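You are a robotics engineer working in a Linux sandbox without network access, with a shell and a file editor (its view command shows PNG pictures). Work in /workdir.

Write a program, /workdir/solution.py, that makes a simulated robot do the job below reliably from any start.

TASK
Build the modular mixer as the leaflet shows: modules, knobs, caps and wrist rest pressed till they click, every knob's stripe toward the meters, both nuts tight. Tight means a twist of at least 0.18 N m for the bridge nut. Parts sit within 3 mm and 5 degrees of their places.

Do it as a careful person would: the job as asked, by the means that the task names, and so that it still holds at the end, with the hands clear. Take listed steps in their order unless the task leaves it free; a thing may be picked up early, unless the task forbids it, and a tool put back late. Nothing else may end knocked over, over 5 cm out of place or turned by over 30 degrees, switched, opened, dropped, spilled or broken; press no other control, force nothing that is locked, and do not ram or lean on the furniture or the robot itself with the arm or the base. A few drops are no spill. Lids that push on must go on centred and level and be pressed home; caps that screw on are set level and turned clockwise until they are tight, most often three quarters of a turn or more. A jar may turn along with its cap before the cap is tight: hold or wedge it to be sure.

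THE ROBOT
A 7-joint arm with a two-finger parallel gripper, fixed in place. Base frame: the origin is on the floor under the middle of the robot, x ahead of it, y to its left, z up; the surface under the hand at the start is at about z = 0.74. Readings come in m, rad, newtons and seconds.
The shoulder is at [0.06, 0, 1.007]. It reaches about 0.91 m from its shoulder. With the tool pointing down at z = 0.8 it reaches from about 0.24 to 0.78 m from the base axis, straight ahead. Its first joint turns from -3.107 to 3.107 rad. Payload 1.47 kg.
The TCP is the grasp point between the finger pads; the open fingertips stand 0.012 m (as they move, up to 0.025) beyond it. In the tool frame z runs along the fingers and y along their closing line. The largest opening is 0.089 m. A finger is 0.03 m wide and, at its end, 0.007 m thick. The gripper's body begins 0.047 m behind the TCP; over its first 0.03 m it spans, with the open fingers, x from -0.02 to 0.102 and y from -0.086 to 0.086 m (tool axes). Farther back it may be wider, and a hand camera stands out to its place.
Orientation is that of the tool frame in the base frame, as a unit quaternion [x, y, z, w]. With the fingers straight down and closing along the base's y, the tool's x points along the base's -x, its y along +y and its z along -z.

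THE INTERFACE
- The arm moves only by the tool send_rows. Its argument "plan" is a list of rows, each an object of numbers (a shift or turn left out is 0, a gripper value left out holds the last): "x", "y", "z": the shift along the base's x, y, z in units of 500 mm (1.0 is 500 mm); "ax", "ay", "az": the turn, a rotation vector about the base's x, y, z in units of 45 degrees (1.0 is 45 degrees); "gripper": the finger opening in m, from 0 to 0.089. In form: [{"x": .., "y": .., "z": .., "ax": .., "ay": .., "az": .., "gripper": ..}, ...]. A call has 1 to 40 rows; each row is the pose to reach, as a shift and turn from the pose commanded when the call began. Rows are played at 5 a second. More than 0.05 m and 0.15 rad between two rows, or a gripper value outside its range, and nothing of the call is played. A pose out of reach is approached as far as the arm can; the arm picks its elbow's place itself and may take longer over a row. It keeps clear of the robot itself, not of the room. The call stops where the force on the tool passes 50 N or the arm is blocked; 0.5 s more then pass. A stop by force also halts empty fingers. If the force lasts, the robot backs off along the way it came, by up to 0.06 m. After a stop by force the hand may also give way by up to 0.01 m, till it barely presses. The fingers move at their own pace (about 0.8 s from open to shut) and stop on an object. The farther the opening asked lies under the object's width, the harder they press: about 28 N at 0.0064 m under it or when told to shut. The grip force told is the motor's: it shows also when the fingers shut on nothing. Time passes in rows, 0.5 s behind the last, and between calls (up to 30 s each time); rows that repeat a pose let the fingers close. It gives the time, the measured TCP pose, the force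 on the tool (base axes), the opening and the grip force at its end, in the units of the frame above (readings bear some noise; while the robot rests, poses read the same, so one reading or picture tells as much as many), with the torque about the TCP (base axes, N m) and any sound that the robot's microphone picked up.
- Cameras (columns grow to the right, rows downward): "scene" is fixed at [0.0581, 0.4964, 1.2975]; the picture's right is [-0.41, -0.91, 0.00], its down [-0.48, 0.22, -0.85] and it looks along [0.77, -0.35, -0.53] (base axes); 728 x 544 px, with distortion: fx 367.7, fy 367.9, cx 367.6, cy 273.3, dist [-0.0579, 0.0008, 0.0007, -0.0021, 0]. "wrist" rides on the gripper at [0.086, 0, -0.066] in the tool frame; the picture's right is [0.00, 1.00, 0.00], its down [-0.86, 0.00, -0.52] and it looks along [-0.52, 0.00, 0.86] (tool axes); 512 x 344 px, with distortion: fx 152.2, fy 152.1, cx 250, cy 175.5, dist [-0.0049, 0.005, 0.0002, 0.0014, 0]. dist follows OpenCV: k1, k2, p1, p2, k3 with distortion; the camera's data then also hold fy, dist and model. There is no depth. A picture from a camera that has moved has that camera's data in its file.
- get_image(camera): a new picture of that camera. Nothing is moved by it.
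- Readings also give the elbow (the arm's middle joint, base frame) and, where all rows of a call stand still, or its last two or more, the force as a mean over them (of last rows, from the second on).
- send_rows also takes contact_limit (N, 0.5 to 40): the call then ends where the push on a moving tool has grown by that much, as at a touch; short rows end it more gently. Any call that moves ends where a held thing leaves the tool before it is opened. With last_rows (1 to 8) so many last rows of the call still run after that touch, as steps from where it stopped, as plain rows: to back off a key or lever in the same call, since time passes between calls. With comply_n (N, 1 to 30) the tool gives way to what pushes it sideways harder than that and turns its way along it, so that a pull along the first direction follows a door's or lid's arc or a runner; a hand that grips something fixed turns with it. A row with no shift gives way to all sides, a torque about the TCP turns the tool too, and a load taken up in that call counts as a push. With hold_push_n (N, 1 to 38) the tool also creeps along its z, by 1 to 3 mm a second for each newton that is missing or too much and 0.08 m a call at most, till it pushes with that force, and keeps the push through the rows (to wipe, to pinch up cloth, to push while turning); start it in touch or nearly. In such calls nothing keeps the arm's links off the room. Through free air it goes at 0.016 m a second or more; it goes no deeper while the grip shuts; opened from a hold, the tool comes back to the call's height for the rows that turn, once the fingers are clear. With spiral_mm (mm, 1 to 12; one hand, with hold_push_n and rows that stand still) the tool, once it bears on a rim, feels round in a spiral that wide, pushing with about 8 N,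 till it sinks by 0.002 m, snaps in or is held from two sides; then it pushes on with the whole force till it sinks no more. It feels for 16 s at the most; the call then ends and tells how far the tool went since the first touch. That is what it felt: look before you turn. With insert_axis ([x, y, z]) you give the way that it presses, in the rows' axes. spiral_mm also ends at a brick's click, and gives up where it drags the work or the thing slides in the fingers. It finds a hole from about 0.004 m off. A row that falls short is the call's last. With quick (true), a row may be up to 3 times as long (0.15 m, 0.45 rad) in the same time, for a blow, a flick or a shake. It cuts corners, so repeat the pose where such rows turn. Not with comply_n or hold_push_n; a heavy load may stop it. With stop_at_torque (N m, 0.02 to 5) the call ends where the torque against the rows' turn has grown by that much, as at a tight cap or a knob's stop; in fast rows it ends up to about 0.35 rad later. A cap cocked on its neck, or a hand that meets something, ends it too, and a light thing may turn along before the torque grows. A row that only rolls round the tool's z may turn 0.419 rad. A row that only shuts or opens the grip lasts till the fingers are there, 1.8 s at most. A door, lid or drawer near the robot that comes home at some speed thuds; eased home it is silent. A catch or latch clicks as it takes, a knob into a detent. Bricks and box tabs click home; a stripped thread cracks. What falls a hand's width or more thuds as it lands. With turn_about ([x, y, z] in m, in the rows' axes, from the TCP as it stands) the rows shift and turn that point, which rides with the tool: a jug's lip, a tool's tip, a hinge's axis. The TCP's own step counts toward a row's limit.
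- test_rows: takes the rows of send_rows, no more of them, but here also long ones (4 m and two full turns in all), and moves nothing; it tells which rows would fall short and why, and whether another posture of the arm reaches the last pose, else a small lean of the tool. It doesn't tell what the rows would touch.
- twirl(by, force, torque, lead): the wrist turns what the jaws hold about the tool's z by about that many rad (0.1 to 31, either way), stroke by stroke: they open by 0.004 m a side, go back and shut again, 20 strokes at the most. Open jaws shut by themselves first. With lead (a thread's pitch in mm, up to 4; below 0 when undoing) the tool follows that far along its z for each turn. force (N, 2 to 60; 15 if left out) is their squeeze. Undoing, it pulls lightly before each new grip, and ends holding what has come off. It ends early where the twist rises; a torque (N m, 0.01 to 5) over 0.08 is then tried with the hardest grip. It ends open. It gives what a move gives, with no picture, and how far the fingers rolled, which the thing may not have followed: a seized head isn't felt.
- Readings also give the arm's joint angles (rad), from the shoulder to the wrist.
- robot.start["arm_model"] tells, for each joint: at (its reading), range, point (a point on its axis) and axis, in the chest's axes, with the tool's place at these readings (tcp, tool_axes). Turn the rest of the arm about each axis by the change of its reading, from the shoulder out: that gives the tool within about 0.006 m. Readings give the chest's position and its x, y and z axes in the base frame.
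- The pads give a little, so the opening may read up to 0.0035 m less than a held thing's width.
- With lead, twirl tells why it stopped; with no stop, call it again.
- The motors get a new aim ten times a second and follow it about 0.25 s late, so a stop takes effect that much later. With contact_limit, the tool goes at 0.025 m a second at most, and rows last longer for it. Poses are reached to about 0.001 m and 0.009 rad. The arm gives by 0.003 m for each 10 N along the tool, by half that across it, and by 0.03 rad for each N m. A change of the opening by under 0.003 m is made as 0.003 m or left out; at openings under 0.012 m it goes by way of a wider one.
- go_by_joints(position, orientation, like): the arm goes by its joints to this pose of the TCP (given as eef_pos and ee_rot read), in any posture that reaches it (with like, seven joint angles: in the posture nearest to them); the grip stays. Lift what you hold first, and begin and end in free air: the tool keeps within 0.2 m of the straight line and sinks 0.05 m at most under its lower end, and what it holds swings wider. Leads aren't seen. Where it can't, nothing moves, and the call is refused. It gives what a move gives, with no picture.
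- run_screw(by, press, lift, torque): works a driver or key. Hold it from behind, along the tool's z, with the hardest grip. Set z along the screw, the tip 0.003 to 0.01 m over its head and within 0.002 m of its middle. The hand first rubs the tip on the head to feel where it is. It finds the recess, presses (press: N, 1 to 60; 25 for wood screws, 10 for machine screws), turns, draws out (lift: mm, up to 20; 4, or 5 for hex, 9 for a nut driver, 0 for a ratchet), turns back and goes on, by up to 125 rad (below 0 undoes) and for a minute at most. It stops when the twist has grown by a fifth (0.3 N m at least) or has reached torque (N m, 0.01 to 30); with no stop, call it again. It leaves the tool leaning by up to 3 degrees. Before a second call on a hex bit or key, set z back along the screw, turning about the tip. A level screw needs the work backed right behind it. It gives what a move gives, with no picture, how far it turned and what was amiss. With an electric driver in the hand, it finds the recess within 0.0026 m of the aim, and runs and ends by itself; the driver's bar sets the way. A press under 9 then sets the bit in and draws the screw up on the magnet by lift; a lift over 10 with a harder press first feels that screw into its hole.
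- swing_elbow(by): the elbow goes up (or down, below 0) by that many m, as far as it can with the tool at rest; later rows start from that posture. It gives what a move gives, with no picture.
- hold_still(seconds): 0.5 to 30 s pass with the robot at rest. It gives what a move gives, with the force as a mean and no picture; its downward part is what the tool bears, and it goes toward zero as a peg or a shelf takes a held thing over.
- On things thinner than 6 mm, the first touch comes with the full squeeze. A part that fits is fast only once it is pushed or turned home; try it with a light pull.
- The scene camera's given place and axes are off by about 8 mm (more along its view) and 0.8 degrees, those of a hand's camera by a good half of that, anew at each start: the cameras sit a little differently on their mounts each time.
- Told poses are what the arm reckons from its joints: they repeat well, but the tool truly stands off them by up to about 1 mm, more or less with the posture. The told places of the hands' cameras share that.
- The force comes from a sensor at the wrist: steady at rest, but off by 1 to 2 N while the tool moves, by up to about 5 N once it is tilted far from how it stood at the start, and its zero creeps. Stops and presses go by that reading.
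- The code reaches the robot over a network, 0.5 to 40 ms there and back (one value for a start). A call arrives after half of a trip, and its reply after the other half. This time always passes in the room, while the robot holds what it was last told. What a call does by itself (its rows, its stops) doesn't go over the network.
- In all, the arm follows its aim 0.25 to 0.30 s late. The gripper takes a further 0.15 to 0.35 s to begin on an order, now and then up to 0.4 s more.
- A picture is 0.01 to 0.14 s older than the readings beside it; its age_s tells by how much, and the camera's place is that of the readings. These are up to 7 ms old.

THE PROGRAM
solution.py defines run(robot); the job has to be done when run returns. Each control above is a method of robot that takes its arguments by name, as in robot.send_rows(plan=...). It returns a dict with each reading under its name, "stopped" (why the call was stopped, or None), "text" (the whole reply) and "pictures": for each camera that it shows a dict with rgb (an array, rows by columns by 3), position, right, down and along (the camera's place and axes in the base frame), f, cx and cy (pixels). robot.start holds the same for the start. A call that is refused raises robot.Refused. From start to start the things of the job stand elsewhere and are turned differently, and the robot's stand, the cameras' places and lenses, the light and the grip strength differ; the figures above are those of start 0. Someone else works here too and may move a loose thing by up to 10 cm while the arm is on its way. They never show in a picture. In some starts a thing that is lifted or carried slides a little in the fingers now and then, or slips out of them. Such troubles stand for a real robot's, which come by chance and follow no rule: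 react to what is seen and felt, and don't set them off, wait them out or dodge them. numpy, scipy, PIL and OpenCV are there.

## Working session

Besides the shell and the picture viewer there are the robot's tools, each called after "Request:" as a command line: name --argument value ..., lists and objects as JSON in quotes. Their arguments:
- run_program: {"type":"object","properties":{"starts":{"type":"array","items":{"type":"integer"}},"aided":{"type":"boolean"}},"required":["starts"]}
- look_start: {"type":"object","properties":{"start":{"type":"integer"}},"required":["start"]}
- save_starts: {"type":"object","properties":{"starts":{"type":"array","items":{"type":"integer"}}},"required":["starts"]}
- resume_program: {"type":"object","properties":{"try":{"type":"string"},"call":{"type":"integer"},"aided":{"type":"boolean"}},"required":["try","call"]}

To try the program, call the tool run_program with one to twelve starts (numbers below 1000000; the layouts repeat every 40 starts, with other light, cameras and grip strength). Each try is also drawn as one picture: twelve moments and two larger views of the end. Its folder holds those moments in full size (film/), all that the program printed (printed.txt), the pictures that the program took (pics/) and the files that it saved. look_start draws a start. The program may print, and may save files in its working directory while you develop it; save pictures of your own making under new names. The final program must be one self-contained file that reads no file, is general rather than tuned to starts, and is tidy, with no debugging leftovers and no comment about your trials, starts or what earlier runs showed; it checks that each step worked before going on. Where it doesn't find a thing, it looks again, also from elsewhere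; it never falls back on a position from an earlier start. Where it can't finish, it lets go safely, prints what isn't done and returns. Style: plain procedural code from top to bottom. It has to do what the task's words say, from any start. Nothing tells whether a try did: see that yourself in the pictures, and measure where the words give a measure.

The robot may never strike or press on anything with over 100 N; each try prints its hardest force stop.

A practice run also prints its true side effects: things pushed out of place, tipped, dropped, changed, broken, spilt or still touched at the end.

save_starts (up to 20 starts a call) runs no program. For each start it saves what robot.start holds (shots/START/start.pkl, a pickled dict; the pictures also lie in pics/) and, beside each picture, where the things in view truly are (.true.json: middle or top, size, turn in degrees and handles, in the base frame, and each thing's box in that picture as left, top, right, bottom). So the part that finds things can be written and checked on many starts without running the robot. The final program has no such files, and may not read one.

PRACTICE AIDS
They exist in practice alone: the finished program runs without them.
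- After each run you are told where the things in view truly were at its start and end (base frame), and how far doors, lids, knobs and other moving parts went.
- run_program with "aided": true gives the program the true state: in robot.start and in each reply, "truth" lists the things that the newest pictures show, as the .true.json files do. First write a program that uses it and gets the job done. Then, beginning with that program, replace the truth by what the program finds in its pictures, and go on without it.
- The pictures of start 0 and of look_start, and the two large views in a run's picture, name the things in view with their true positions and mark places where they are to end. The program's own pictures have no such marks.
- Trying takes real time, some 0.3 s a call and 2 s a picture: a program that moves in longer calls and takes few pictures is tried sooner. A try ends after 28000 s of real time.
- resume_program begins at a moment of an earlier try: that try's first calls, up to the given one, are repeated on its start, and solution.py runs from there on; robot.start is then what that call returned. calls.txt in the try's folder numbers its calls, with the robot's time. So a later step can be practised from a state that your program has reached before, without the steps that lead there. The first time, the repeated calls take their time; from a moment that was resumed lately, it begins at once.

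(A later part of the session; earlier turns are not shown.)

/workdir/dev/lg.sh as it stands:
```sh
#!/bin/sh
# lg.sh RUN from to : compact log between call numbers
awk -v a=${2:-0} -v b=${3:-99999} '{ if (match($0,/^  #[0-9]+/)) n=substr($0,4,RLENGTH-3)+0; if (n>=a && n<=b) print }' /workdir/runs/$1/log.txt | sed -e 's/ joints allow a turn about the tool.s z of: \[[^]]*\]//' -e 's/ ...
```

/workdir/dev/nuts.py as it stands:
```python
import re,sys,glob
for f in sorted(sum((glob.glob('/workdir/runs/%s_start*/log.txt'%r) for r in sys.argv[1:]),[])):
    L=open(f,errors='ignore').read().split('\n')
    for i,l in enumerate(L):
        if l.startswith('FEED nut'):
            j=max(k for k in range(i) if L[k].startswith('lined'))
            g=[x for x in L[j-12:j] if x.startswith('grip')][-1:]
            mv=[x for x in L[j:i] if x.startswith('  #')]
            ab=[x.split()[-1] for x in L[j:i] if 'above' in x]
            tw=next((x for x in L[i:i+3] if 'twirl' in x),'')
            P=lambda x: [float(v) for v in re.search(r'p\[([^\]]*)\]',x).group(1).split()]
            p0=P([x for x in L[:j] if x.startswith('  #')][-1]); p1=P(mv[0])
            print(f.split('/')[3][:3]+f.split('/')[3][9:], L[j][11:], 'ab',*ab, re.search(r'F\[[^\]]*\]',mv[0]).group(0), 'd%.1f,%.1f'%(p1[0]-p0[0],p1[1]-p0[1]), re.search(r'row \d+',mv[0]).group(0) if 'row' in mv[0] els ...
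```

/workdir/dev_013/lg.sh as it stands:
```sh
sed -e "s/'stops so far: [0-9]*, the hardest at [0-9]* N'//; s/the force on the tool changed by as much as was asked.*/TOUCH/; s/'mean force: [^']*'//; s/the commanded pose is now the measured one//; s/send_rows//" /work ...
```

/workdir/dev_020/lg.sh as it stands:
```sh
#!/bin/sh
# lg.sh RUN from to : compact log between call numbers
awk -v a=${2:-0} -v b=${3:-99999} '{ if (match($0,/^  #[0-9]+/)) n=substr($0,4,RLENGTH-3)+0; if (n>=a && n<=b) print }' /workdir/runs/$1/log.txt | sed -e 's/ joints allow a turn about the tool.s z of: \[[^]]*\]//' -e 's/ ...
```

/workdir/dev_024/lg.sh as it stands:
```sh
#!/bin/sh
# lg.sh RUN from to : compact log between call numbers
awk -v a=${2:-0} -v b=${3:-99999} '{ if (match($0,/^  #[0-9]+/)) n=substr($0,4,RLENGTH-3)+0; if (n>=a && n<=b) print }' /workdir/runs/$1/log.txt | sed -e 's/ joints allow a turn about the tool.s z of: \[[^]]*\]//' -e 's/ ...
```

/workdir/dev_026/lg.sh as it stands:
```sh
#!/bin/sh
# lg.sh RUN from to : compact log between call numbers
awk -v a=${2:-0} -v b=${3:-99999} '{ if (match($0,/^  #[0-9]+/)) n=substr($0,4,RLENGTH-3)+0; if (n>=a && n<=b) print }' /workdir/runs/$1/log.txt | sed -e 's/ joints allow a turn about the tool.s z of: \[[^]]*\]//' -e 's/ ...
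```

Request:
run_program --starts '[236,237,238,239,240,241,242,243,244,245,246,247]' --aided true

```text
start 236: the program ran to its end; ended at 1388 s after 510 calls; force stops 0; side effects: none; picture: runs/030_start236/film.png
truly, at the start (base frame, m): mixer frame middle [0.607, 0.009, 0.783], turned -93.0 degrees; meter bridge middle [0.663, -0.285, 0.755], turned -87.0 degrees; microphone module middle [0.661, 0.435, 0.761], turned 5.0 degrees; guitar module middle [0.58, 0.184, 0.768], turned -88.0 degrees; line module middle [0.482, 0.413, 0.761], turned 83.0 degrees; master module middle [0.605, 0.26, 0.768], turned -90.0 degrees; push-on knob middle [0.553, -0.2, 0.749], turned 70.0 degrees; push-on knob middle [0.516, -0.337, 0.749], turned -76.0 degrees; push-on knob middle [0.424, -0.173, 0.749], turned 164.0 degrees; push-on knob middle [0.731, -0.164, 0.749], turned -125.0 degrees; push-on knob middle [0.419, -0.212, 0.749], turned -17.0 degrees; push-on knob middle [0.498, -0.463, 0.749], turned 140.0 degrees; push-on knob middle [0.465, -0.237, 0.749], turned -21.0 degrees; push-on knob middle [0.473, -0.405, 0.749], turned -60.0 degrees; fader cap middle [0.569, -0.314, 0.748], turned 127.0 degrees; fader cap middle [0.553, -0.453, 0.748], turned -106.0 degrees
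truly, at the end (base frame, m): mixer frame middle [0.607, 0.009, 0.783], turned -93.0 degrees; meter bridge middle [0.71, 0.003, 0.8], turned -93.0 degrees; microphone module middle [0.608, 0.076, 0.776], turned -93.0 degrees; guitar module middle [0.606, 0.032, 0.776], turned -93.0 degrees; line module middle [0.603, -0.012, 0.776], turned -93.0 degrees; master module middle [0.601, -0.056, 0.776], turned -93.0 degrees; push-on knob middle [0.67, 0.072, 0.795], turned -94.0 degrees; push-on knob middle [0.665, -0.016, 0.795], turned -94.0 degrees; push-on knob middle [0.668, 0.028, 0.795], turned -94.0 degrees; push-on knob middle [0.663, -0.059, 0.795], turned -92.0 degrees; push-on knob middle [0.634, 0.03, 0.795], turned -94.0 degrees; push-on knob middle [0.636, 0.074, 0.795], turned -94.0 degrees; push-on knob middle [0.629, -0.058, 0.795], turned -93.0 degrees; push-on knob middle [0.631, -0.014, 0.795], turned -92.0 degrees; fader cap middle [0.543, -0.053, 0.793], turned 87.0 degrees; fader cap middle [0.548, 0.035, 0.793], turned -94.0 degrees
The mixer is built.
calls 510 lost kno215 miss

start 237: the program ran to its end; ended at 1514 s after 536 calls; force stops 0; side effects: none; picture: runs/030_start237/film.png
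truly, at the start (base frame, m): mixer frame middle [0.511, 0.088, 0.783], turned -174.0 degrees; meter bridge middle [0.681, -0.133, 0.755], turned 93.0 degrees; microphone module middle [0.636, 0.432, 0.768], turned -91.0 degrees; guitar module middle [0.587, 0.269, 0.768], turned -87.0 degrees; line module middle [0.662, 0.542, 0.761], turned -102.0 degrees; master module middle [0.586, 0.355, 0.768], turned -89.0 degrees; push-on knob middle [0.378, -0.082, 0.749], turned 116.0 degrees; push-on knob middle [0.525, -0.421, 0.749], turned -158.0 degrees; push-on knob middle [0.454, -0.237, 0.749], turned 180.0 degrees; push-on knob middle [0.47, -0.182, 0.749], turned -29.0 degrees; push-on knob middle [0.72, 0.012, 0.749], turned 92.0 degrees; push-on knob middle [0.682, 0.085, 0.749], turned 116.0 degrees; push-on knob middle [0.553, -0.214, 0.749], turned -160.0 degrees; push-on knob middle [0.399, -0.136, 0.749], turned -165.0 degrees; fader cap middle [0.615, -0.103, 0.748], turned -142.0 degrees; fader cap middle [0.654, -0.351, 0.748], turned -70.0 degrees
truly, at the end (base frame, m): mixer frame middle [0.511, 0.088, 0.783], turned -174.0 degrees; meter bridge middle [0.523, -0.015, 0.8], turned -174.0 degrees; microphone module middle [0.577, 0.097, 0.776], turned -174.0 degrees; guitar module middle [0.533, 0.092, 0.776], turned -174.0 degrees; line module middle [0.489, 0.088, 0.776], turned -174.0 degrees; master module middle [0.445, 0.083, 0.776], turned -174.0 degrees; push-on knob middle [0.452, 0.021, 0.795], turned -174.0 degrees; push-on knob middle [0.583, 0.035, 0.795], turned -174.0 degrees; push-on knob middle [0.539, 0.031, 0.795], turned -174.0 degrees; push-on knob middle [0.496, 0.026, 0.795], turned -174.0 degrees; push-on knob middle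 [0.536, 0.065, 0.795], turned -174.0 degrees; push-on knob middle [0.58, 0.069, 0.795], turned -175.0 degrees; push-on knob middle [0.492, 0.06, 0.795], turned -174.0 degrees; push-on knob middle [0.448, 0.055, 0.795], turned -174.0 degrees; fader cap middle [0.571, 0.155, 0.793], turned -174.0 degrees; fader cap middle [0.483, 0.145, 0.793], turned 5.0 degrees
The mixer is built.
calls 536 lost kno232 miss

start 238: the program ran to its end; ended at 1382 s after 512 calls; force stops 0; side effects: none; picture: runs/030_start238/film.png
truly, at the start (base frame, m): mixer frame middle [0.582, -0.047, 0.783], turned -89.0 degrees; meter bridge middle [0.65, -0.342, 0.755], turned 69.0 degrees; microphone module middle [0.592, 0.318, 0.768], turned -77.0 degrees; guitar module middle [0.62, 0.128, 0.768], turned -94.0 degrees; line module middle [0.497, 0.47, 0.761], turned 120.0 degrees; master module middle [0.598, 0.216, 0.768], turned -93.0 degrees; push-on knob middle [0.461, -0.214, 0.749], turned -78.0 degrees; push-on knob middle [0.552, -0.272, 0.749], turned 79.0 degrees; push-on knob middle [0.426, -0.121, 0.749], turned -122.0 degrees; push-on knob middle [0.408, -0.019, 0.749], turned -166.0 degrees; push-on knob middle [0.527, -0.411, 0.749], turned 170.0 degrees; push-on knob middle [0.675, -0.519, 0.749], turned -138.0 degrees; push-on knob middle [0.615, -0.579, 0.749], turned 75.0 degrees; push-on knob middle [0.501, -0.537, 0.749], turned -134.0 degrees; fader cap middle [0.493, -0.283, 0.748], turned -146.0 degrees; fader cap middle [0.472, -0.423, 0.748], turned 143.0 degrees
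truly, at the end (base frame, m): mixer frame middle [0.582, -0.047, 0.783], turned -89.0 degrees; meter bridge middle [0.685, -0.045, 0.8], turned -89.0 degrees; microphone module middle [0.579, 0.019, 0.776], turned -89.0 degrees; guitar module middle [0.579, -0.025, 0.776], turned -89.0 degrees; line module middle [0.58, -0.069, 0.776], turned -89.0 degrees; master module middle [0.58, -0.113, 0.776], turned -89.0 degrees; push-on knob middle [0.642, -0.112, 0.795], turned -90.0 degrees; push-on knob middle [0.642, -0.068, 0.795], turned -89.0 degrees; push-on knob middle [0.641, 0.02, 0.795], turned -89.0 degrees; push-on knob middle [0.641, -0.024, 0.795], turned -89.0 degrees; push-on knob middle [0.607, 0.02, 0.795], turned -89.0 degrees; push-on knob middle [0.607, -0.025, 0.795], turned -89.0 degrees; push-on knob middle [0.608, -0.112, 0.795], turned -89.0 degrees; push-on knob middle [0.608, -0.068, 0.795], turned -89.0 degrees; fader cap middle [0.521, 0.018, 0.793], turned -89.0 degrees; fader cap middle [0.521, -0.026, 0.793], turned -89.0 degrees
The mixer is built.
calls 512 lost mod36 miss

start 239: the program ran to its end; ended at 1340 s after 503 calls; force stops 0; side effects: none; picture: runs/030_start239/film.png
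truly, at the start (base frame, m): mixer frame middle [0.592, 0.067, 0.783], turned -91.0 degrees; meter bridge middle [0.655, -0.294, 0.755], turned -88.0 degrees; microphone module middle [0.64, 0.3, 0.761], turned -88.0 degrees; guitar module middle [0.605, 0.235, 0.768], turned -90.0 degrees; line module middle [0.562, 0.41, 0.761], turned 112.0 degrees; master module middle [0.531, 0.593, 0.761], turned -103.0 degrees; push-on knob middle [0.47, -0.255, 0.749], turned -14.0 degrees; push-on knob middle [0.802, -0.27, 0.749], turned 52.0 degrees; push-on knob middle [0.434, -0.179, 0.749], turned 169.0 degrees; push-on knob middle [0.652, -0.101, 0.749], turned -82.0 degrees; push-on knob middle [0.598, -0.089, 0.749], turned 92.0 degrees; push-on knob middle [0.435, -0.319, 0.749], turned -27.0 degrees; push-on knob middle [0.518, -0.227, 0.749], turned 98.0 degrees; push-on knob middle [0.607, -0.149, 0.749], turned 166.0 degrees; fader cap middle [0.426, -0.095, 0.748], turned 82.0 degrees; fader cap middle [0.479, -0.353, 0.748], turned 137.0 degrees
truly, at the end (base frame, m): mixer frame middle [0.592, 0.067, 0.783], turned -91.0 degrees; meter bridge middle [0.695, 0.064, 0.8], turned -91.0 degrees; microphone module middle [0.591, 0.133, 0.776], turned -92.0 degrees; guitar module middle [0.59, 0.089, 0.776], turned -91.0 degrees; line module middle [0.589, 0.045, 0.776], turned -91.0 degrees; master module middle [0.588, 0.001, 0.776], turned -91.0 degrees; push-on knob middle [0.651, 0.044, 0.795], turned -91.0 degrees; push-on knob middle [0.652, 0.087, 0.795], turned -91.0 degrees; push-on knob middle [0.653, 0.131, 0.795], turned -91.0 degrees; push-on knob middle [0.65, -0.001, 0.795], turned -91.0 degrees; push-on knob middle [0.619, 0.132, 0.795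], turned -91.0 degrees; push-on knob middle [0.616, 0.0, 0.795], turned -92.0 degrees; push-on knob middle [0.617, 0.044, 0.795], turned -91.0 degrees; push-on knob middle [0.618, 0.088, 0.795], turned -90.0 degrees; fader cap middle [0.531, 0.046, 0.793], turned 89.0 degrees; fader cap middle [0.532, 0.09, 0.793], turned 89.0 degrees
The mixer is built.
calls 503 lost mod82 miss

start 240: the program ran to its end; ended at 1409 s after 529 calls; force stops 0; side effects: none; picture: runs/030_start240/film.png
truly, at the start (base frame, m): mixer frame middle [0.57, 0.153, 0.783], turned -174.0 degrees; meter bridge middle [0.852, -0.179, 0.755], turned -172.0 degrees; microphone module middle [0.657, 0.479, 0.768], turned -85.0 degrees; guitar module middle [0.663, 0.341, 0.768], turned -96.0 degrees; line module middle [0.601, 0.579, 0.768], turned -95.0 degrees; master module middle [0.655, 0.41, 0.768], turned -90.0 degrees; push-on knob middle [0.816, -0.068, 0.749], turned -1.0 degrees; push-on knob middle [0.596, -0.329, 0.749], turned -43.0 degrees; push-on knob middle [0.754, -0.103, 0.749], turned -80.0 degrees; push-on knob middle [0.607, -0.171, 0.749], turned 56.0 degrees; push-on knob middle [0.651, -0.147, 0.749], turned -114.0 degrees; push-on knob middle [0.539, -0.266, 0.749], turned 93.0 degrees; push-on knob middle [0.626, -0.033, 0.749], turned 113.0 degrees; push-on knob middle [0.541, -0.045, 0.749], turned -104.0 degrees; fader cap middle [0.511, -0.091, 0.748], turned 123.0 degrees; fader cap middle [0.561, -0.22, 0.748], turned -50.0 degrees
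truly, at the end (base frame, m): mixer frame middle [0.57, 0.153, 0.783], turned -174.0 degrees; meter bridge middle [0.581, 0.051, 0.8], turned -174.0 degrees; microphone module middle [0.635, 0.162, 0.776], turned -174.0 degrees; guitar module middle [0.592, 0.158, 0.776], turned -175.0 degrees; line module middle [0.548, 0.153, 0.776], turned -174.0 degrees; master module middle [0.504, 0.149, 0.776], turned -175.0 degrees; push-on knob middle [0.51, 0.087, 0.795], turned -174.0 degrees; push-on knob middle [0.554, 0.092, 0.795], turned -173.0 degrees; push-on knob middle [0.642, 0.101, 0.796], turned -174.0 degrees; push-on knob middle [0.597, 0.096, 0.795], turned -174.0 degrees; push-on knob middle [0.551, 0.126, 0.795], turned -174.0 degrees; push-on knob middle [0.507, 0.121, 0.795], turned -174.0 degrees; push-on knob middle [0.638, 0.134, 0.796], turned -174.0 degrees; push-on knob middle [0.594, 0.13, 0.795], turned -174.0 degrees; fader cap middle [0.499, 0.207, 0.793], turned -174.0 degrees; fader cap middle [0.542, 0.211, 0.793], turned 6.0 degrees
The mixer is built.
calls 529 lost mod106 miss

start 241: the program ran to its end; ended at 1385 s after 499 calls; force stops 0; side effects: none; picture: runs/030_start241/film.png
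truly, at the start (base frame, m): mixer frame middle [0.478, 0.05, 0.783], turned -90.0 degrees; meter bridge middle [0.568, -0.239, 0.755], turned -86.0 degrees; microphone module middle [0.505, 0.385, 0.768], turned -90.0 degrees; guitar module middle [0.531, 0.211, 0.768], turned -91.0 degrees; line module middle [0.593, 0.485, 0.761], turned -103.0 degrees; master module middle [0.493, 0.308, 0.768], turned -92.0 degrees; push-on knob middle [0.645, 0.132, 0.749], turned 177.0 degrees; push-on knob middle [0.395, -0.142, 0.749], turned -131.0 degrees; push-on knob middle [0.49, -0.408, 0.749], turned 140.0 degrees; push-on knob middle [0.64, 0.044, 0.749], turned -86.0 degrees; push-on knob middle [0.514, -0.333, 0.749], turned -78.0 degrees; push-on knob middle [0.322, -0.359, 0.749], turned 86.0 degrees; push-on knob middle [0.463, -0.115, 0.749], turned -146.0 degrees; push-on knob middle [0.314, 0.065, 0.749], turned -176.0 degrees; fader cap middle [0.402, -0.255, 0.748], turned 166.0 degrees; fader cap middle [0.309, -0.259, 0.748], turned 143.0 degrees
truly, at the end (base frame, m): mixer frame middle [0.478, 0.05, 0.783], turned -90.0 degrees; meter bridge middle [0.581, 0.049, 0.8], turned -90.0 degrees; microphone module middle [0.475, 0.116, 0.776], turned -90.0 degrees; guitar module middle [0.475, 0.072, 0.776], turned -90.0 degrees; line module middle [0.475, 0.028, 0.776], turned -90.0 degrees; master module middle [0.475, -0.016, 0.776], turned -90.0 degrees; push-on knob middle [0.537, -0.016, 0.795], turned -90.0 degrees; push-on knob middle [0.537, 0.071, 0.795], turned -91.0 degrees; push-on knob middle [0.537, 0.027, 0.795], turned -90.0 degrees; push-on knob middle [0.537, 0.116, 0.795], turned -90.0 degrees; push-on knob middle [0.503, -0.016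, 0.795], turned -91.0 degrees; push-on knob middle [0.503, 0.028, 0.795], turned -90.0 degrees; push-on knob middle [0.503, 0.072, 0.795], turned -91.0 degrees; push-on knob middle [0.503, 0.116, 0.795], turned -90.0 degrees; fader cap middle [0.417, 0.116, 0.793], turned -89.0 degrees; fader cap middle [0.417, 0.028, 0.793], turned -89.0 degrees
The mixer is built.
calls 499 lost nut433 miss

start 242: the program ran to its end; ended at 1563 s after 586 calls; force stops 0; side effects: none; picture: runs/030_start242/film.png
truly, at the start (base frame, m): mixer frame middle [0.633, 0.045, 0.783], turned -84.0 degrees; meter bridge middle [0.618, -0.423, 0.755], turned 177.0 degrees; microphone module middle [0.622, 0.37, 0.768], turned -89.0 degrees; guitar module middle [0.753, 0.23, 0.768], turned -99.0 degrees; line module middle [0.677, 0.515, 0.761], turned -54.0 degrees; master module middle [0.655, 0.31, 0.768], turned -90.0 degrees; push-on knob middle [0.565, -0.162, 0.749], turned 3.0 degrees; push-on knob middle [0.65, -0.16, 0.749], turned 154.0 degrees; push-on knob middle [0.431, 0.011, 0.749], turned -54.0 degrees; push-on knob middle [0.456, -0.373, 0.749], turned 52.0 degrees; push-on knob middle [0.705, -0.329, 0.749], turned 55.0 degrees; push-on knob middle [0.542, -0.245, 0.749], turned 142.0 degrees; push-on knob middle [0.604, -0.204, 0.749], turned 84.0 degrees; push-on knob middle [0.703, -0.141, 0.749], turned 29.0 degrees; fader cap middle [0.642, -0.282, 0.748], turned 49.0 degrees; fader cap middle [0.445, -0.284, 0.748], turned 7.0 degrees
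truly, at the end (base frame, m): mixer frame middle [0.634, 0.045, 0.783], turned -84.0 degrees; meter bridge middle [0.736, 0.055, 0.8], turned -84.0 degrees; microphone module middle [0.625, 0.111, 0.776], turned -85.0 degrees; guitar module middle [0.629, 0.067, 0.776], turned -85.0 degrees; line module middle [0.633, 0.023, 0.776], turned -85.0 degrees; master module middle [0.637, -0.021, 0.776], turned -85.0 degrees; push-on knob middle [0.695, 0.029, 0.795], turned -84.0 degrees; push-on knob middle [0.686, 0.116, 0.795], turned -84.0 degrees; push-on knob middle [0.699, -0.015, 0.795], turned -85.0 degrees; push-on knob middle [0.691, 0.072, 0.795], turned -85.0 degrees; push-on knob middle [0.665, -0.018, 0.795], turned -85.0 degrees; push-on knob middle [0.661, 0.026, 0.795], turned -85.0 degrees; push-on knob middle [0.653, 0.113, 0.795], turned -85.0 degrees; push-on knob middle [0.657, 0.069, 0.795], turned -85.0 degrees; fader cap middle [0.571, 0.061, 0.793], turned 96.0 degrees; fader cap middle [0.575, 0.017, 0.793], turned 96.0 degrees
The mixer is built.
calls 586 lost mod111 mod135 mod155 cap416 miss

start 243: the program ran to its end; ended at 1311 s after 481 calls; force stops 0; side effects: none; picture: runs/030_start243/film.png
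truly, at the start (base frame, m): mixer frame middle [0.507, -0.057, 0.783], turned -167.0 degrees; meter bridge middle [0.57, -0.33, 0.755], turned -88.0 degrees; microphone module middle [0.51, 0.284, 0.768], turned -81.0 degrees; guitar module middle [0.522, 0.141, 0.768], turned -96.0 degrees; line module middle [0.567, 0.416, 0.761], turned 100.0 degrees; master module middle [0.505, 0.21, 0.768], turned -90.0 degrees; push-on knob middle [0.314, -0.152, 0.749], turned -155.0 degrees; push-on knob middle [0.321, -0.495, 0.749], turned 31.0 degrees; push-on knob middle [0.362, -0.262, 0.749], turned 86.0 degrees; push-on knob middle [0.373, -0.408, 0.749], turned 53.0 degrees; push-on knob middle [0.303, 0.049, 0.749], turned 113.0 degrees; push-on knob middle [0.63, -0.301, 0.749], turned 37.0 degrees; push-on knob middle [0.296, -0.427, 0.749], turned 60.0 degrees; push-on knob middle [0.517, -0.439, 0.749], turned 121.0 degrees; fader cap middle [0.538, -0.507, 0.748], turned 113.0 degrees; fader cap middle [0.569, -0.462, 0.748], turned 91.0 degrees
truly, at the end (base frame, m): mixer frame middle [0.507, -0.057, 0.783], turned -167.0 degrees; meter bridge middle [0.531, -0.157, 0.8], turned -167.0 degrees; microphone module middle [0.57, -0.039, 0.776], turned -167.0 degrees; guitar module middle [0.528, -0.049, 0.776], turned -167.0 degrees; line module middle [0.485, -0.059, 0.776], turned -167.0 degrees; master module middle [0.442, -0.069, 0.776], turned -167.0 degrees; push-on knob middle [0.456, -0.13, 0.795], turned -166.0 degrees; push-on knob middle [0.585, -0.1, 0.795], turned -167.0 degrees; push-on knob middle [0.499, -0.12, 0.795], turned -167.0 degrees; push-on knob middle [0.542, -0.11, 0.795], turned -168.0 degrees; push-on knob middle [0.448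, -0.096, 0.795], turned -167.0 degrees; push-on knob middle [0.491, -0.086, 0.795], turned -167.0 degrees; push-on knob middle [0.577, -0.066, 0.795], turned -166.0 degrees; push-on knob middle [0.534, -0.076, 0.795], turned -166.0 degrees; fader cap middle [0.472, -0.003, 0.793], turned -166.0 degrees; fader cap middle [0.514, 0.007, 0.793], turned -167.0 degrees
The mixer is built.
calls 481 lost kno232 miss

start 244: the program ran to its end; ended at 1479 s after 531 calls; force stops 0; side effects: none; picture: runs/030_start244/film.png
truly, at the start (base frame, m): mixer frame middle [0.542, 0.113, 0.783], turned -88.0 degrees; meter bridge middle [0.672, -0.237, 0.755], turned -95.0 degrees; microphone module middle [0.618, 0.432, 0.768], turned -93.0 degrees; guitar module middle [0.567, 0.286, 0.768], turned -85.0 degrees; line module middle [0.504, 0.569, 0.761], turned 70.0 degrees; master module middle [0.577, 0.36, 0.768], turned -94.0 degrees; push-on knob middle [0.55, -0.07, 0.749], turned 46.0 degrees; push-on knob middle [0.616, -0.068, 0.749], turned 48.0 degrees; push-on knob middle [0.602, -0.359, 0.749], turned 77.0 degrees; push-on knob middle [0.529, -0.407, 0.749], turned -96.0 degrees; push-on knob middle [0.382, 0.142, 0.749], turned 20.0 degrees; push-on knob middle [0.559, -0.242, 0.749], turned 117.0 degrees; push-on knob middle [0.429, -0.245, 0.749], turned 69.0 degrees; push-on knob middle [0.374, 0.015, 0.749], turned 180.0 degrees; fader cap middle [0.559, -0.16, 0.748], turned 57.0 degrees; fader cap middle [0.498, -0.153, 0.748], turned -152.0 degrees
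truly, at the end (base frame, m): mixer frame middle [0.542, 0.113, 0.783], turned -88.0 degrees; meter bridge middle [0.646, 0.117, 0.8], turned -88.0 degrees; microphone module middle [0.537, 0.179, 0.776], turned -87.0 degrees; guitar module middle [0.539, 0.135, 0.776], turned -88.0 degrees; line module middle [0.541, 0.091, 0.776], turned -88.0 degrees; master module middle [0.543, 0.047, 0.776], turned -87.0 degrees; push-on knob middle [0.605, 0.049, 0.795], turned -87.0 degrees; push-on knob middle [0.603, 0.093, 0.795], turned -89.0 degrees; push-on knob middle [0.599, 0.181, 0.795], turned -88.0 degrees; push-on knob middle [0.601, 0.137, 0.795], turned -88.0 degrees; push-on knob middle [0.571, 0.048, 0.795], turned -87.0 degrees; push-on knob middle [0.567, 0.136, 0.795], turned -87.0 degrees; push-on knob middle [0.569, 0.092, 0.795], turned -87.0 degrees; push-on knob middle [0.565, 0.18, 0.795], turned -88.0 degrees; fader cap middle [0.481, 0.132, 0.793], turned 92.0 degrees; fader cap middle [0.479, 0.176, 0.793], turned -87.0 degrees
The mixer is built.
calls 531 lost mod33 mod51 mod111 miss

start 245: the program ran to its end; ended at 1424 s after 529 calls; force stops 0; side effects: none; picture: runs/030_start245/film.png
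truly, at the start (base frame, m): mixer frame middle [0.478, 0.0, 0.783], turned -90.0 degrees; meter bridge middle [0.43, -0.346, 0.755], turned -87.0 degrees; microphone module middle [0.595, 0.339, 0.761], turned 92.0 degrees; guitar module middle [0.54, 0.179, 0.768], turned -100.0 degrees; line module middle [0.585, 0.446, 0.761], turned 98.0 degrees; master module middle [0.505, 0.26, 0.768], turned -90.0 degrees; push-on knob middle [0.493, -0.439, 0.749], turned -117.0 degrees; push-on knob middle [0.357, -0.185, 0.749], turned 108.0 degrees; push-on knob middle [0.369, -0.373, 0.749], turned -161.0 degrees; push-on knob middle [0.577, -0.481, 0.749], turned 70.0 degrees; push-on knob middle [0.302, -0.316, 0.749], turned -25.0 degrees; push-on knob middle [0.557, -0.175, 0.749], turned 12.0 degrees; push-on knob middle [0.314, -0.057, 0.749], turned -123.0 degrees; push-on knob middle [0.491, -0.281, 0.749], turned 160.0 degrees; fader cap middle [0.409, -0.56, 0.748], turned 151.0 degrees; fader cap middle [0.323, -0.25, 0.748], turned -12.0 degrees
truly, at the end (base frame, m): mixer frame middle [0.478, 0.0, 0.783], turned -90.0 degrees; meter bridge middle [0.581, 0.0, 0.8], turned -90.0 degrees; microphone module middle [0.475, 0.066, 0.776], turned -90.0 degrees; guitar module middle [0.475, 0.022, 0.776], turned -90.0 degrees; line module middle [0.475, -0.022, 0.776], turned -90.0 degrees; master module middle [0.475, -0.066, 0.776], turned -90.0 degrees; push-on knob middle [0.537, -0.067, 0.795], turned -90.0 degrees; push-on knob middle [0.537, 0.065, 0.795], turned -90.0 degrees; push-on knob middle [0.537, 0.021, 0.795], turned -89.0 degrees; push-on knob middle [0.537, -0.023, 0.795], turned -90.0 degrees; push-on knob middle [0.503, -0.066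, 0.795], turned -90.0 degrees; push-on knob middle [0.503, 0.022, 0.795], turned -90.0 degrees; push-on knob middle [0.503, 0.066, 0.795], turned -92.0 degrees; push-on knob middle [0.503, -0.022, 0.795], turned -91.0 degrees; fader cap middle [0.417, 0.066, 0.793], turned -91.0 degrees; fader cap middle [0.417, 0.022, 0.793], turned 89.0 degrees
The mixer is built.
calls 529 lost kno267 cap370 miss

start 246: the program ran to its end; ended at 1458 s after 553 calls; force stops 0; side effects: none; picture: runs/030_start246/film.png
truly, at the start (base frame, m): mixer frame middle [0.478, 0.0, 0.783], turned -90.0 degrees; meter bridge middle [0.653, -0.315, 0.755], turned -177.0 degrees; microphone module middle [0.565, 0.341, 0.768], turned -95.0 degrees; guitar module middle [0.472, 0.183, 0.761], turned -98.0 degrees; line module middle [0.511, 0.452, 0.761], turned -101.0 degrees; master module middle [0.505, 0.26, 0.768], turned -90.0 degrees; push-on knob middle [0.479, -0.229, 0.749], turned 91.0 degrees; push-on knob middle [0.451, -0.356, 0.749], turned -68.0 degrees; push-on knob middle [0.67, -0.097, 0.749], turned -10.0 degrees; push-on knob middle [0.641, -0.035, 0.749], turned -89.0 degrees; push-on knob middle [0.359, -0.486, 0.749], turned -151.0 degrees; push-on knob middle [0.29, -0.245, 0.749], turned 137.0 degrees; push-on knob middle [0.429, -0.542, 0.749], turned 90.0 degrees; push-on knob middle [0.42, -0.221, 0.749], turned -121.0 degrees; fader cap middle [0.625, -0.23, 0.748], turned -44.0 degrees; fader cap middle [0.334, -0.189, 0.748], turned -47.0 degrees
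truly, at the end (base frame, m): mixer frame middle [0.478, 0.0, 0.783], turned -90.0 degrees; meter bridge middle [0.581, 0.0, 0.8], turned -90.0 degrees; microphone module middle [0.475, 0.066, 0.776], turned -90.0 degrees; guitar module middle [0.475, 0.022, 0.776], turned -90.0 degrees; line module middle [0.475, -0.022, 0.776], turned -90.0 degrees; master module middle [0.475, -0.066, 0.776], turned -90.0 degrees; push-on knob middle [0.537, 0.066, 0.795], turned -90.0 degrees; push-on knob middle [0.537, -0.022, 0.795], turned -89.0 degrees; push-on knob middle [0.537, 0.022, 0.795], turned -90.0 degrees; push-on knob middle [0.537, -0.066, 0.795], turned -90.0 degrees; push-on knob middle [0.503, 0.022, 0.795], turned -90.0 degrees; push-on knob middle [0.503, 0.066, 0.795], turned -90.0 degrees; push-on knob middle [0.503, -0.066, 0.795], turned -90.0 degrees; push-on knob middle [0.503, -0.022, 0.795], turned -89.0 degrees; fader cap middle [0.417, 0.022, 0.793], turned -90.0 degrees; fader cap middle [0.417, -0.022, 0.793], turned -90.0 degrees
The mixer is built.
calls 553 lost kno172 nut469 miss

start 247: the program ran to its end; ended at 1299 s after 467 calls; force stops 0; side effects: none; picture: runs/030_start247/film.png
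truly, at the start (base frame, m): mixer frame middle [0.548, -0.044, 0.783], turned -101.0 degrees; meter bridge middle [0.56, -0.331, 0.755], turned 10.0 degrees; microphone module middle [0.527, 0.359, 0.768], turned -73.0 degrees; guitar module middle [0.592, 0.189, 0.768], turned -93.0 degrees; line module middle [0.66, 0.496, 0.761], turned 96.0 degrees; master module middle [0.565, 0.264, 0.768], turned -85.0 degrees; push-on knob middle [0.397, -0.364, 0.749], turned -163.0 degrees; push-on knob middle [0.369, -0.163, 0.749], turned 4.0 degrees; push-on knob middle [0.376, -0.486, 0.749], turned -163.0 degrees; push-on knob middle [0.349, -0.048, 0.749], turned 121.0 degrees; push-on knob middle [0.352, -0.347, 0.749], turned -137.0 degrees; push-on knob middle [0.553, -0.504, 0.749], turned 108.0 degrees; push-on knob middle [0.394, -0.32, 0.749], turned -179.0 degrees; push-on knob middle [0.446, -0.221, 0.749], turned -28.0 degrees; fader cap middle [0.381, -0.223, 0.748], turned -81.0 degrees; fader cap middle [0.7, -0.305, 0.748], turned -4.0 degrees
truly, at the end (base frame, m): mixer frame middle [0.548, -0.044, 0.783], turned -101.0 degrees; meter bridge middle [0.65, -0.063, 0.8], turned -101.0 degrees; microphone module middle [0.558, 0.022, 0.776], turned -101.0 degrees; guitar module middle [0.55, -0.022, 0.776], turned -101.0 degrees; line module middle [0.542, -0.065, 0.776], turned -101.0 degrees; master module middle [0.533, -0.108, 0.776], turned -101.0 degrees; push-on knob middle [0.611, -0.033, 0.795], turned -102.0 degrees; push-on knob middle [0.594, -0.12, 0.795], turned -100.0 degrees; push-on knob middle [0.602, -0.076, 0.795], turned -101.0 degrees; push-on knob middle [0.619, 0.01, 0.795], turned -101.0 degrees; push-on knob middle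 [0.569, -0.07, 0.795], turned -102.0 degrees; push-on knob middle [0.577, -0.027, 0.795], turned -102.0 degrees; push-on knob middle [0.586, 0.016, 0.795], turned -101.0 degrees; push-on knob middle [0.561, -0.113, 0.795], turned -101.0 degrees; fader cap middle [0.493, -0.011, 0.793], turned -100.0 degrees; fader cap middle [0.501, 0.033, 0.793], turned 79.0 degrees
The mixer is built.
calls 467 lost mod91 miss
```

```bash
cd /workdir; cp -r dev dev_030; python3 dev/nuts.py 030 | cut -c1-110 | awk '{print $1, $7,$8,$9,$10,$11,$12,$13}' | tr '\n' ';'; echo; grep -a -h '^tamp nut' runs/030_*/log.txt | awk '{printf "%s ",$3}'; echo;  grep -a -h '^tamp [br]' runs/030_*/log.txt | awk '{printf "%s:%s ",substr($2,1,1),$3}'; echo; grep -a -h 'twirl.*stopped' runs/030_*/log.txt | sed 's/.*stopped/stopped/' | sort | uniq -c; grep -a -h '^stripe' runs/030_*/log.txt | awk '{printf "%s ",$4}'; echo; for r in 242 244 240; do echo == $r; dev/lg.sh 030_start$r 0 200 150 | grep -v '^#\|^above\|^lined\|^FEED\|^frame\|^grip\|^confirm.*True\|^inspect\|^knob\|^cap\|^nut\|^rest\|^bridge' | head -42; done
```

```text
030236 ab 7.1 7.1 7.1 F[0.4 0.1 0.4];030236 ab 7.2 7.2 7.2 F[-0.2 -0.4 0.4];030237 ab 8.3 6.6 6.6 6.6 F[0.9 -0.9;030237 ab 10.9 7.2 7.2 7.2 F[0.5 0.0;030238 ab 6.5 6.5 6.5 F[-0.1 -0.9 0.1];030238 ab 6.9 6.9 6.9 F[0.1 -0.6 0.5];030239 ab 7.2 7.1 7.2 F[-0.7 0.1 0.7];030239 ab 6.3 6.2 6.3 F[-0.6 0.2 0.8];030240 ab 9.5 6.8 6.8 6.9 F[2.3 -1.3;030240 ab 6.7 6.7 6.7 F[-0.2 -0.1 0.2];030241 ab 13.6 13.4 9.2 9.1 7.6 7.7;030241 ab 6.9 6.9 6.9 F[0.6 -0.1 1.0];030242 ab 7.3 7.3 7.3 F[0.0 1.2 0.4];030242 ab 7.8 7.7 7.7 F[0.0 0.5 0.5];030243 ab 6.5 6.5 6.5 F[0.2 0.0 0.9];030243 ab 10.7 7.3 7.3 7.3 F[0.6 0.0;030244 ab 6.7 6.7 6.7 F[0.1 -0.2 -0.2];030244 ab 7.4 7.4 7.4 F[0.7 0.5 -0.3];030245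 ab 6.6 6.6 6.6 F[-0.8 -0.5 -0.4];030245 ab 6.5 6.5 6.5 F[-1.5 -0.7 0.0];030246 ab 7.6 7.6 7.6 F[0.2 0.0 0.4];030246 ab 7.6 7.6 7.6 F[0.5 -0.5 -0.2];030247 ab 7.2 7.2 7.2 F[0.1 0.3 0.0];030247 ab 6.6 6.6 6.6 F[-0.2 -0.4 0.2];
1.3 1.1 1.1 0.8 -0.0 0.5 0.4 0.2 1.2 0.7 1.0 0.5 1.3 1.6 0.6 1.3 1.4 1.2 0.3 0.2 1.6 1.2 1.4 0.9 
b:-0.1 r:1.8 b:0.1 r:1.8 b:-0.8 r:1.6 b:-1.5 r:0.8 b:0.1 r:2.1 b:-0.2 r:1.5 b:0.1 r:1.9 b:-0.5 r:1.1 b:-0.1 r:1.6 b:-1.1 r:1.2 b:0.0 r:1.9 b:-0.0 r:1.8 
     24 stopped: the twist at the wrist rose to the torque asked for
-1.3 -0.2 -1.3 -0.3 -0.6 0.7 0.6 -0.3 0.3 -1.2 -0.3 -0.5 0.3 0.4 -0.2 0.2 0.5 0.5 0.0 -0.6 0.5 -0.1 -0.7 0.3 0.3 0.4 0.5 0.9 0.1 1.1 0.4 -0.5 0.2 0.5 -0.2 0.7 0.8 0.6 0.2 0.4 0.0 0.4 -0.9 -0.5 -0.2 -0.6 0.6 -1.1 0.3 -0.4 0.0 0.2 0.8 -0.1 -0.8 -0.1 -0.3 1.4 -0.7 0.7 0.5 0.2 0.8 0.5 0.3 0.0 -0.8 0.9 -0.7 0.5 0.4 0.2 0.0 -1.4 2.1 -0.5 0.0 0.1 0.6 -0.6 -0.5 -0.6 0.3 -0.7 0.5 0.3 0.2 -0.7 -0.3 -0.5 -1.1 -1.7 -0.7 -0.4 0.4 -0.4 
== 242
FOUND 6s mount (-0.7 -3.8 7.1|-0.2 0.2 0.5) missing []
ADVANCE module1.None tries 0 call 29
PLAN module1.master cost 0.02 w8 tilt 0 spin 1.1 seat (66.0 -2.0 7.7|0.0 0.0 0.0) 0.3s
PRESS module1.master True : snap
ADVANCE module3.None tries 0 call 48
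PLAN module3.mic cost 0.02 w8 tilt 0 spin 1.0 seat (-66.0 -2.0 7.7|0.0 0.0 0.0) 0.2s
PRESS module3.mic True : snap
ADVANCE module2.None tries 0 call 68
PLAN module2.guitar cost 0.26 w8 tilt 12 spin 1.2 land (568.0 248.0 739.8|-98.9 0.0 0.0) side [ 0.  0. -1.] 0.7s
ADVANCE module2.guitar tries 1 call 81
PLAN module2.guitar cost 0.02 w8 tilt 0 spin 1.0 seat (-22.0 -2.0 7.7|0.0 0.0 0.0) 0.2s
PRESS module2.guitar True : snap
ADVANCE module4.None tries 0 call 101
PLAN module4.None cost 3.31 w37 tilt 20 spin -0.0 land (605.8 334.7 751.5|-33.8 -36.0 -0.0) side [ 0.  0. -1.] 0.6s
LOSE module4.None (622.9 359.1 825.6|-33.7 -42.5 -5.9) call 111 by ['build', 'advance', 'put_down', 'still_held']
RECOVER ['module4.None'] call 113
FOUND 5s mount (-0.7 -3.8 7.1|-0.2 0.2 0.5) missing []
module4.None (637.9 402.3 758.9|-34.5 -85.4 -8.5) ERR[0.3 -0.5 0.1|8.5] tilt 87 line
ADVANCE module4.None tries 2 call 125
PLAN module4.None cost 1.38 w8 tilt 49 spin -1.7 land (568.0 296.0 739.8|-43.0 0.0 0.0) side [ 0.  0. -1.] 0.5s
LOSE module4.None (596.7 322.0 815.6|-43.5 -28.2 -6.1) call 135 by ['build', 'advance', 'put_down', 'still_held']
RECOVER ['module4.None'] call 137
FOUND 10s mount (-0.7 -3.8 7.1|-0.2 0.2 0.5) missing []
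module4.None (592.9 352.2 739.8|-42.1 -0.0 -0.0) ERR[0.9 0.2 0.2|-0.1] tilt 0 line
ADVANCE module4.line tries 4 call 145
PLAN module4.line cost 0.03 w8 tilt 0 spin -1.3 seat (22.0 -2.0 7.7|0.0 0.0 0.0) 0.2s
LOSE module4.line (546.7 326.8 818.8|-41.9 0.1 0.1) call 155 by ['advance', 'mount', 'line_up', 'still_held']
RECOVER ['module4.line'] call 157
FOUND 12s mount (-0.7 -3.8 7.1|-0.2 0.2 0.5) missing []
module4.line (575.5 351.6 739.8|-38.6 -0.0 -0.0) ERR[0.5 -0.4 0.2|0.4] tilt 0 line
ADVANCE module4.line tries 6 call 165
PLAN module4.line cost 0.03 w8 tilt 0 spin -1.3 seat (22.0 -2.0 7.7|0.0 0.0 0.0) 0.2s
PRESS module4.line True : snap
ADVANCE knob9.blue tries 0 call 185
PLAN knob9.blue cost 0.14 w18 tilt 0 spin 2.7 seat (-22.0 26.0 46.2|0.0 0.0 0.0) 0.3s
== 244
FOUND 6s mount (-1.3 -0.8 -3.4|-0.1 0.6 -0.2) missing []
ADVANCE module1.None tries 0 call 29
PLAN module1.guitar cost 0.03 w8 tilt 0 spin 1.1 seat (-22.0 -2.0 7.7|0.0 0.0 0.0) 0.3s
LOSE module1.guitar (569.7 282.7 739.8|-85.6 -0.0 0.0) call 33 by ['advance', 'pick', 'confirm']
confirm @33 module1.guitar False 0.34 None  
RECOVER ['module1.guitar'] call 33
FOUND 5s mount (-1.3 -0.8 -3.4|-0.1 0.6 -0.2) missing []
module1.guitar (506.3 290.9 739.8|-83.8 -0.0 -0.0) ERR[-0.7 -0.1 0.2|0.2] tilt 0 guit
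ADVANCE module2.None tries 0 call 41
PLAN module2.master cost 0.02 w8 tilt 0 spin 0.9 seat (66.0 -2.0 7.7|0.0 0.0 0.0) 0.2s
LOSE module2.master (453.7 281.9 858.8|-93.1 0.2 0.1) call 51 by ['advance', 'mount', 'line_up', 'still_held']
RECOVER ['module2.master'] call 53
FOUND 6s mount (-1.3 -0.8 -3.4|-0.1 0.6 -0.2) missing []
module2.master (508.3 340.0 759.9|-71.1 -87.5 0.0) ERR[-0.9 -0.2 0.1|-0.1] tilt 87 mast
ADVANCE module3.None tries 0 call 61
PLAN module3.mic cost 0.01 w8 tilt 0 spin 0.9 seat (-66.0 -2.0 7.7|0.0 0.0 0.0) 0.2s
PRESS module3.mic True : snap
ADVANCE module1.guitar tries 2 call 81
PLAN module1.guitar cost 0.02 w8 tilt 0 spin 1.1 seat (-22.0 -2.0 7.7|0.0 0.0 0.0) 0.2s
PRESS module1.guitar True : snap
ADVANCE module4.None tries 0 call 101
PLAN module4.None cost 1.31 w8 tilt 42 spin 0.6 land (448.0 488.0 739.8|169.7 0.0 0.0) side [ 0.  0. -1.] 0.6s
LOSE module4.None (456.7 520.3 828.7|163.0 -9.6 -19.6) call 111 by ['build', 'advance', 'put_down', 'still_held']
RECOVER ['module4.None'] call 113
FOUND 10s mount (-1.3 -0.8 -3.4|-0.1 0.6 -0.2) missing []
module4.None (478.7 543.8 739.8|143.0 -0.0 0.0) ERR[-0.3 -0.2 0.2|0.0] tilt 0 line
ADVANCE module4.line tries 2 call 121
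PLAN module4.line cost 0.05 w8 tilt 0 spin -1.6 seat (22.0 -2.0 7.7|0.0 0.0 0.0) 0.2s
PRESS module4.line True : snap
ADVANCE module2.None tries 2 call 141
PLAN module2.None cost 1.39 w8 tilt 42 spin -2.1 land (496.0 368.0 739.8|-31.1 -0.0 0.0) side [ 0.  0. -1.] 0.6s
ADVANCE module2.None tries 3 call 153
PLAN module2.master cost 0.03 w8 tilt 0 spin -1.2 seat (66.0 -2.0 7.7|0.0 0.0 0.0) 0.2s
PRESS module2.master True : snap
ADVANCE knob9.blue tries 0 call 173
PLAN knob9.blue cost 0.02 w18 tilt 0 spin 1.1 seat (66.0 26.0 46.2|0.0 0.0 0.0) 0.3s
PRESS knob9.blue True : snap
ADVANCE knob5.red tries 0 call 194
PLAN knob5.red cost 0.09 w18 tilt 0 spin 2.1 seat (66.0 60.0 46.2|0.0 0.0 0.0) 0.3s
== 240
FOUND 6s mount (1.1 -3.1 -1.2|-0.0 -0.4 -0.5) missing []
ADVANCE module1.None tries 0 call 29
PLAN module1.guitar cost 0.02 w8 tilt 0 spin 1.0 seat (-22.0 -2.0 7.7|0.0 0.0 0.0) 0.3s
PRESS module1.guitar True : snap
ADVANCE module2.None tries 0 call 51
PLAN module2.master cost 0.25 w8 tilt 12 spin 1.0 land (592.0 368.0 739.8|-69.9 -0.0 0.0) side [ 0.  0. -1.] 0.7s
ADVANCE module2.master tries 1 call 63
PLAN module2.master cost 0.03 w8 tilt 0 spin 1.3 seat (66.0 -2.0 7.7|0.0 0.0 0.0) 0.2s
PRESS module2.master True : snap
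ADVANCE module3.None tries 0 call 82
PLAN module3.mic cost 0.79 w8 tilt 36 spin 1.2 land (568.0 368.0 739.8|-64.4 0.0 -0.0) side [ 0.  0. -1.] 0.6s
ADVANCE module3.mic tries 1 call 94
PLAN module3.mic cost 0.04 w8 tilt 0 spin 1.4 seat (-66.0 -2.0 7.7|0.0 0.0 0.0) 0.2s
LOSE module3.mic (579.2 349.8 835.3|-73.7 0.1 0.1) call 106 by ['advance', 'mount', 'line_up', 'still_held']
RECOVER ['module3.mic'] call 108
FOUND 4s mount (1.1 -3.1 -1.2|-0.0 -0.4 -0.5) missing []
module3.mic (570.1 369.1 739.8|-64.0 -0.0 0.0) ERR[0.1 1.1 0.2|-0.0] tilt 0 micr
ADVANCE module3.mic tries 3 call 116
PLAN module3.mic cost 0.04 w8 tilt 0 spin 1.4 seat (-66.0 -2.0 7.7|0.0 0.0 0.0) 0.2s
PRESS module3.mic True : snap
ADVANCE module4.None tries 0 call 135
PLAN module4.line cost 0.77 w8 tilt 36 spin 0.9 land (544.0 344.0 739.8|-74.8 -0.0 -0.0) side [ 0.  0. -1.] 0.6s
ADVANCE module4.line tries 1 call 147
PLAN module4.line cost 0.03 w8 tilt 0 spin 1.2 seat (22.0 -2.0 7.7|0.0 0.0 0.0) 0.2s
PRESS module4.line True : snap
ADVANCE knob10.blue tries 0 call 168
PLAN knob10.blue cost 0.11 w18 tilt 0 spin -2.3 seat (-66.0 26.0 46.2|0.0 0.0 0.0) 0.3s
PRESS knob10.blue True : snap
ADVANCE knob9.blue tries 0 call 186
PLAN knob9.blue cost 0.00 w18 tilt 0 spin 0.3 seat (-22.0 26.0 46.2|0.0 0.0 0.0) 0.3s
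```

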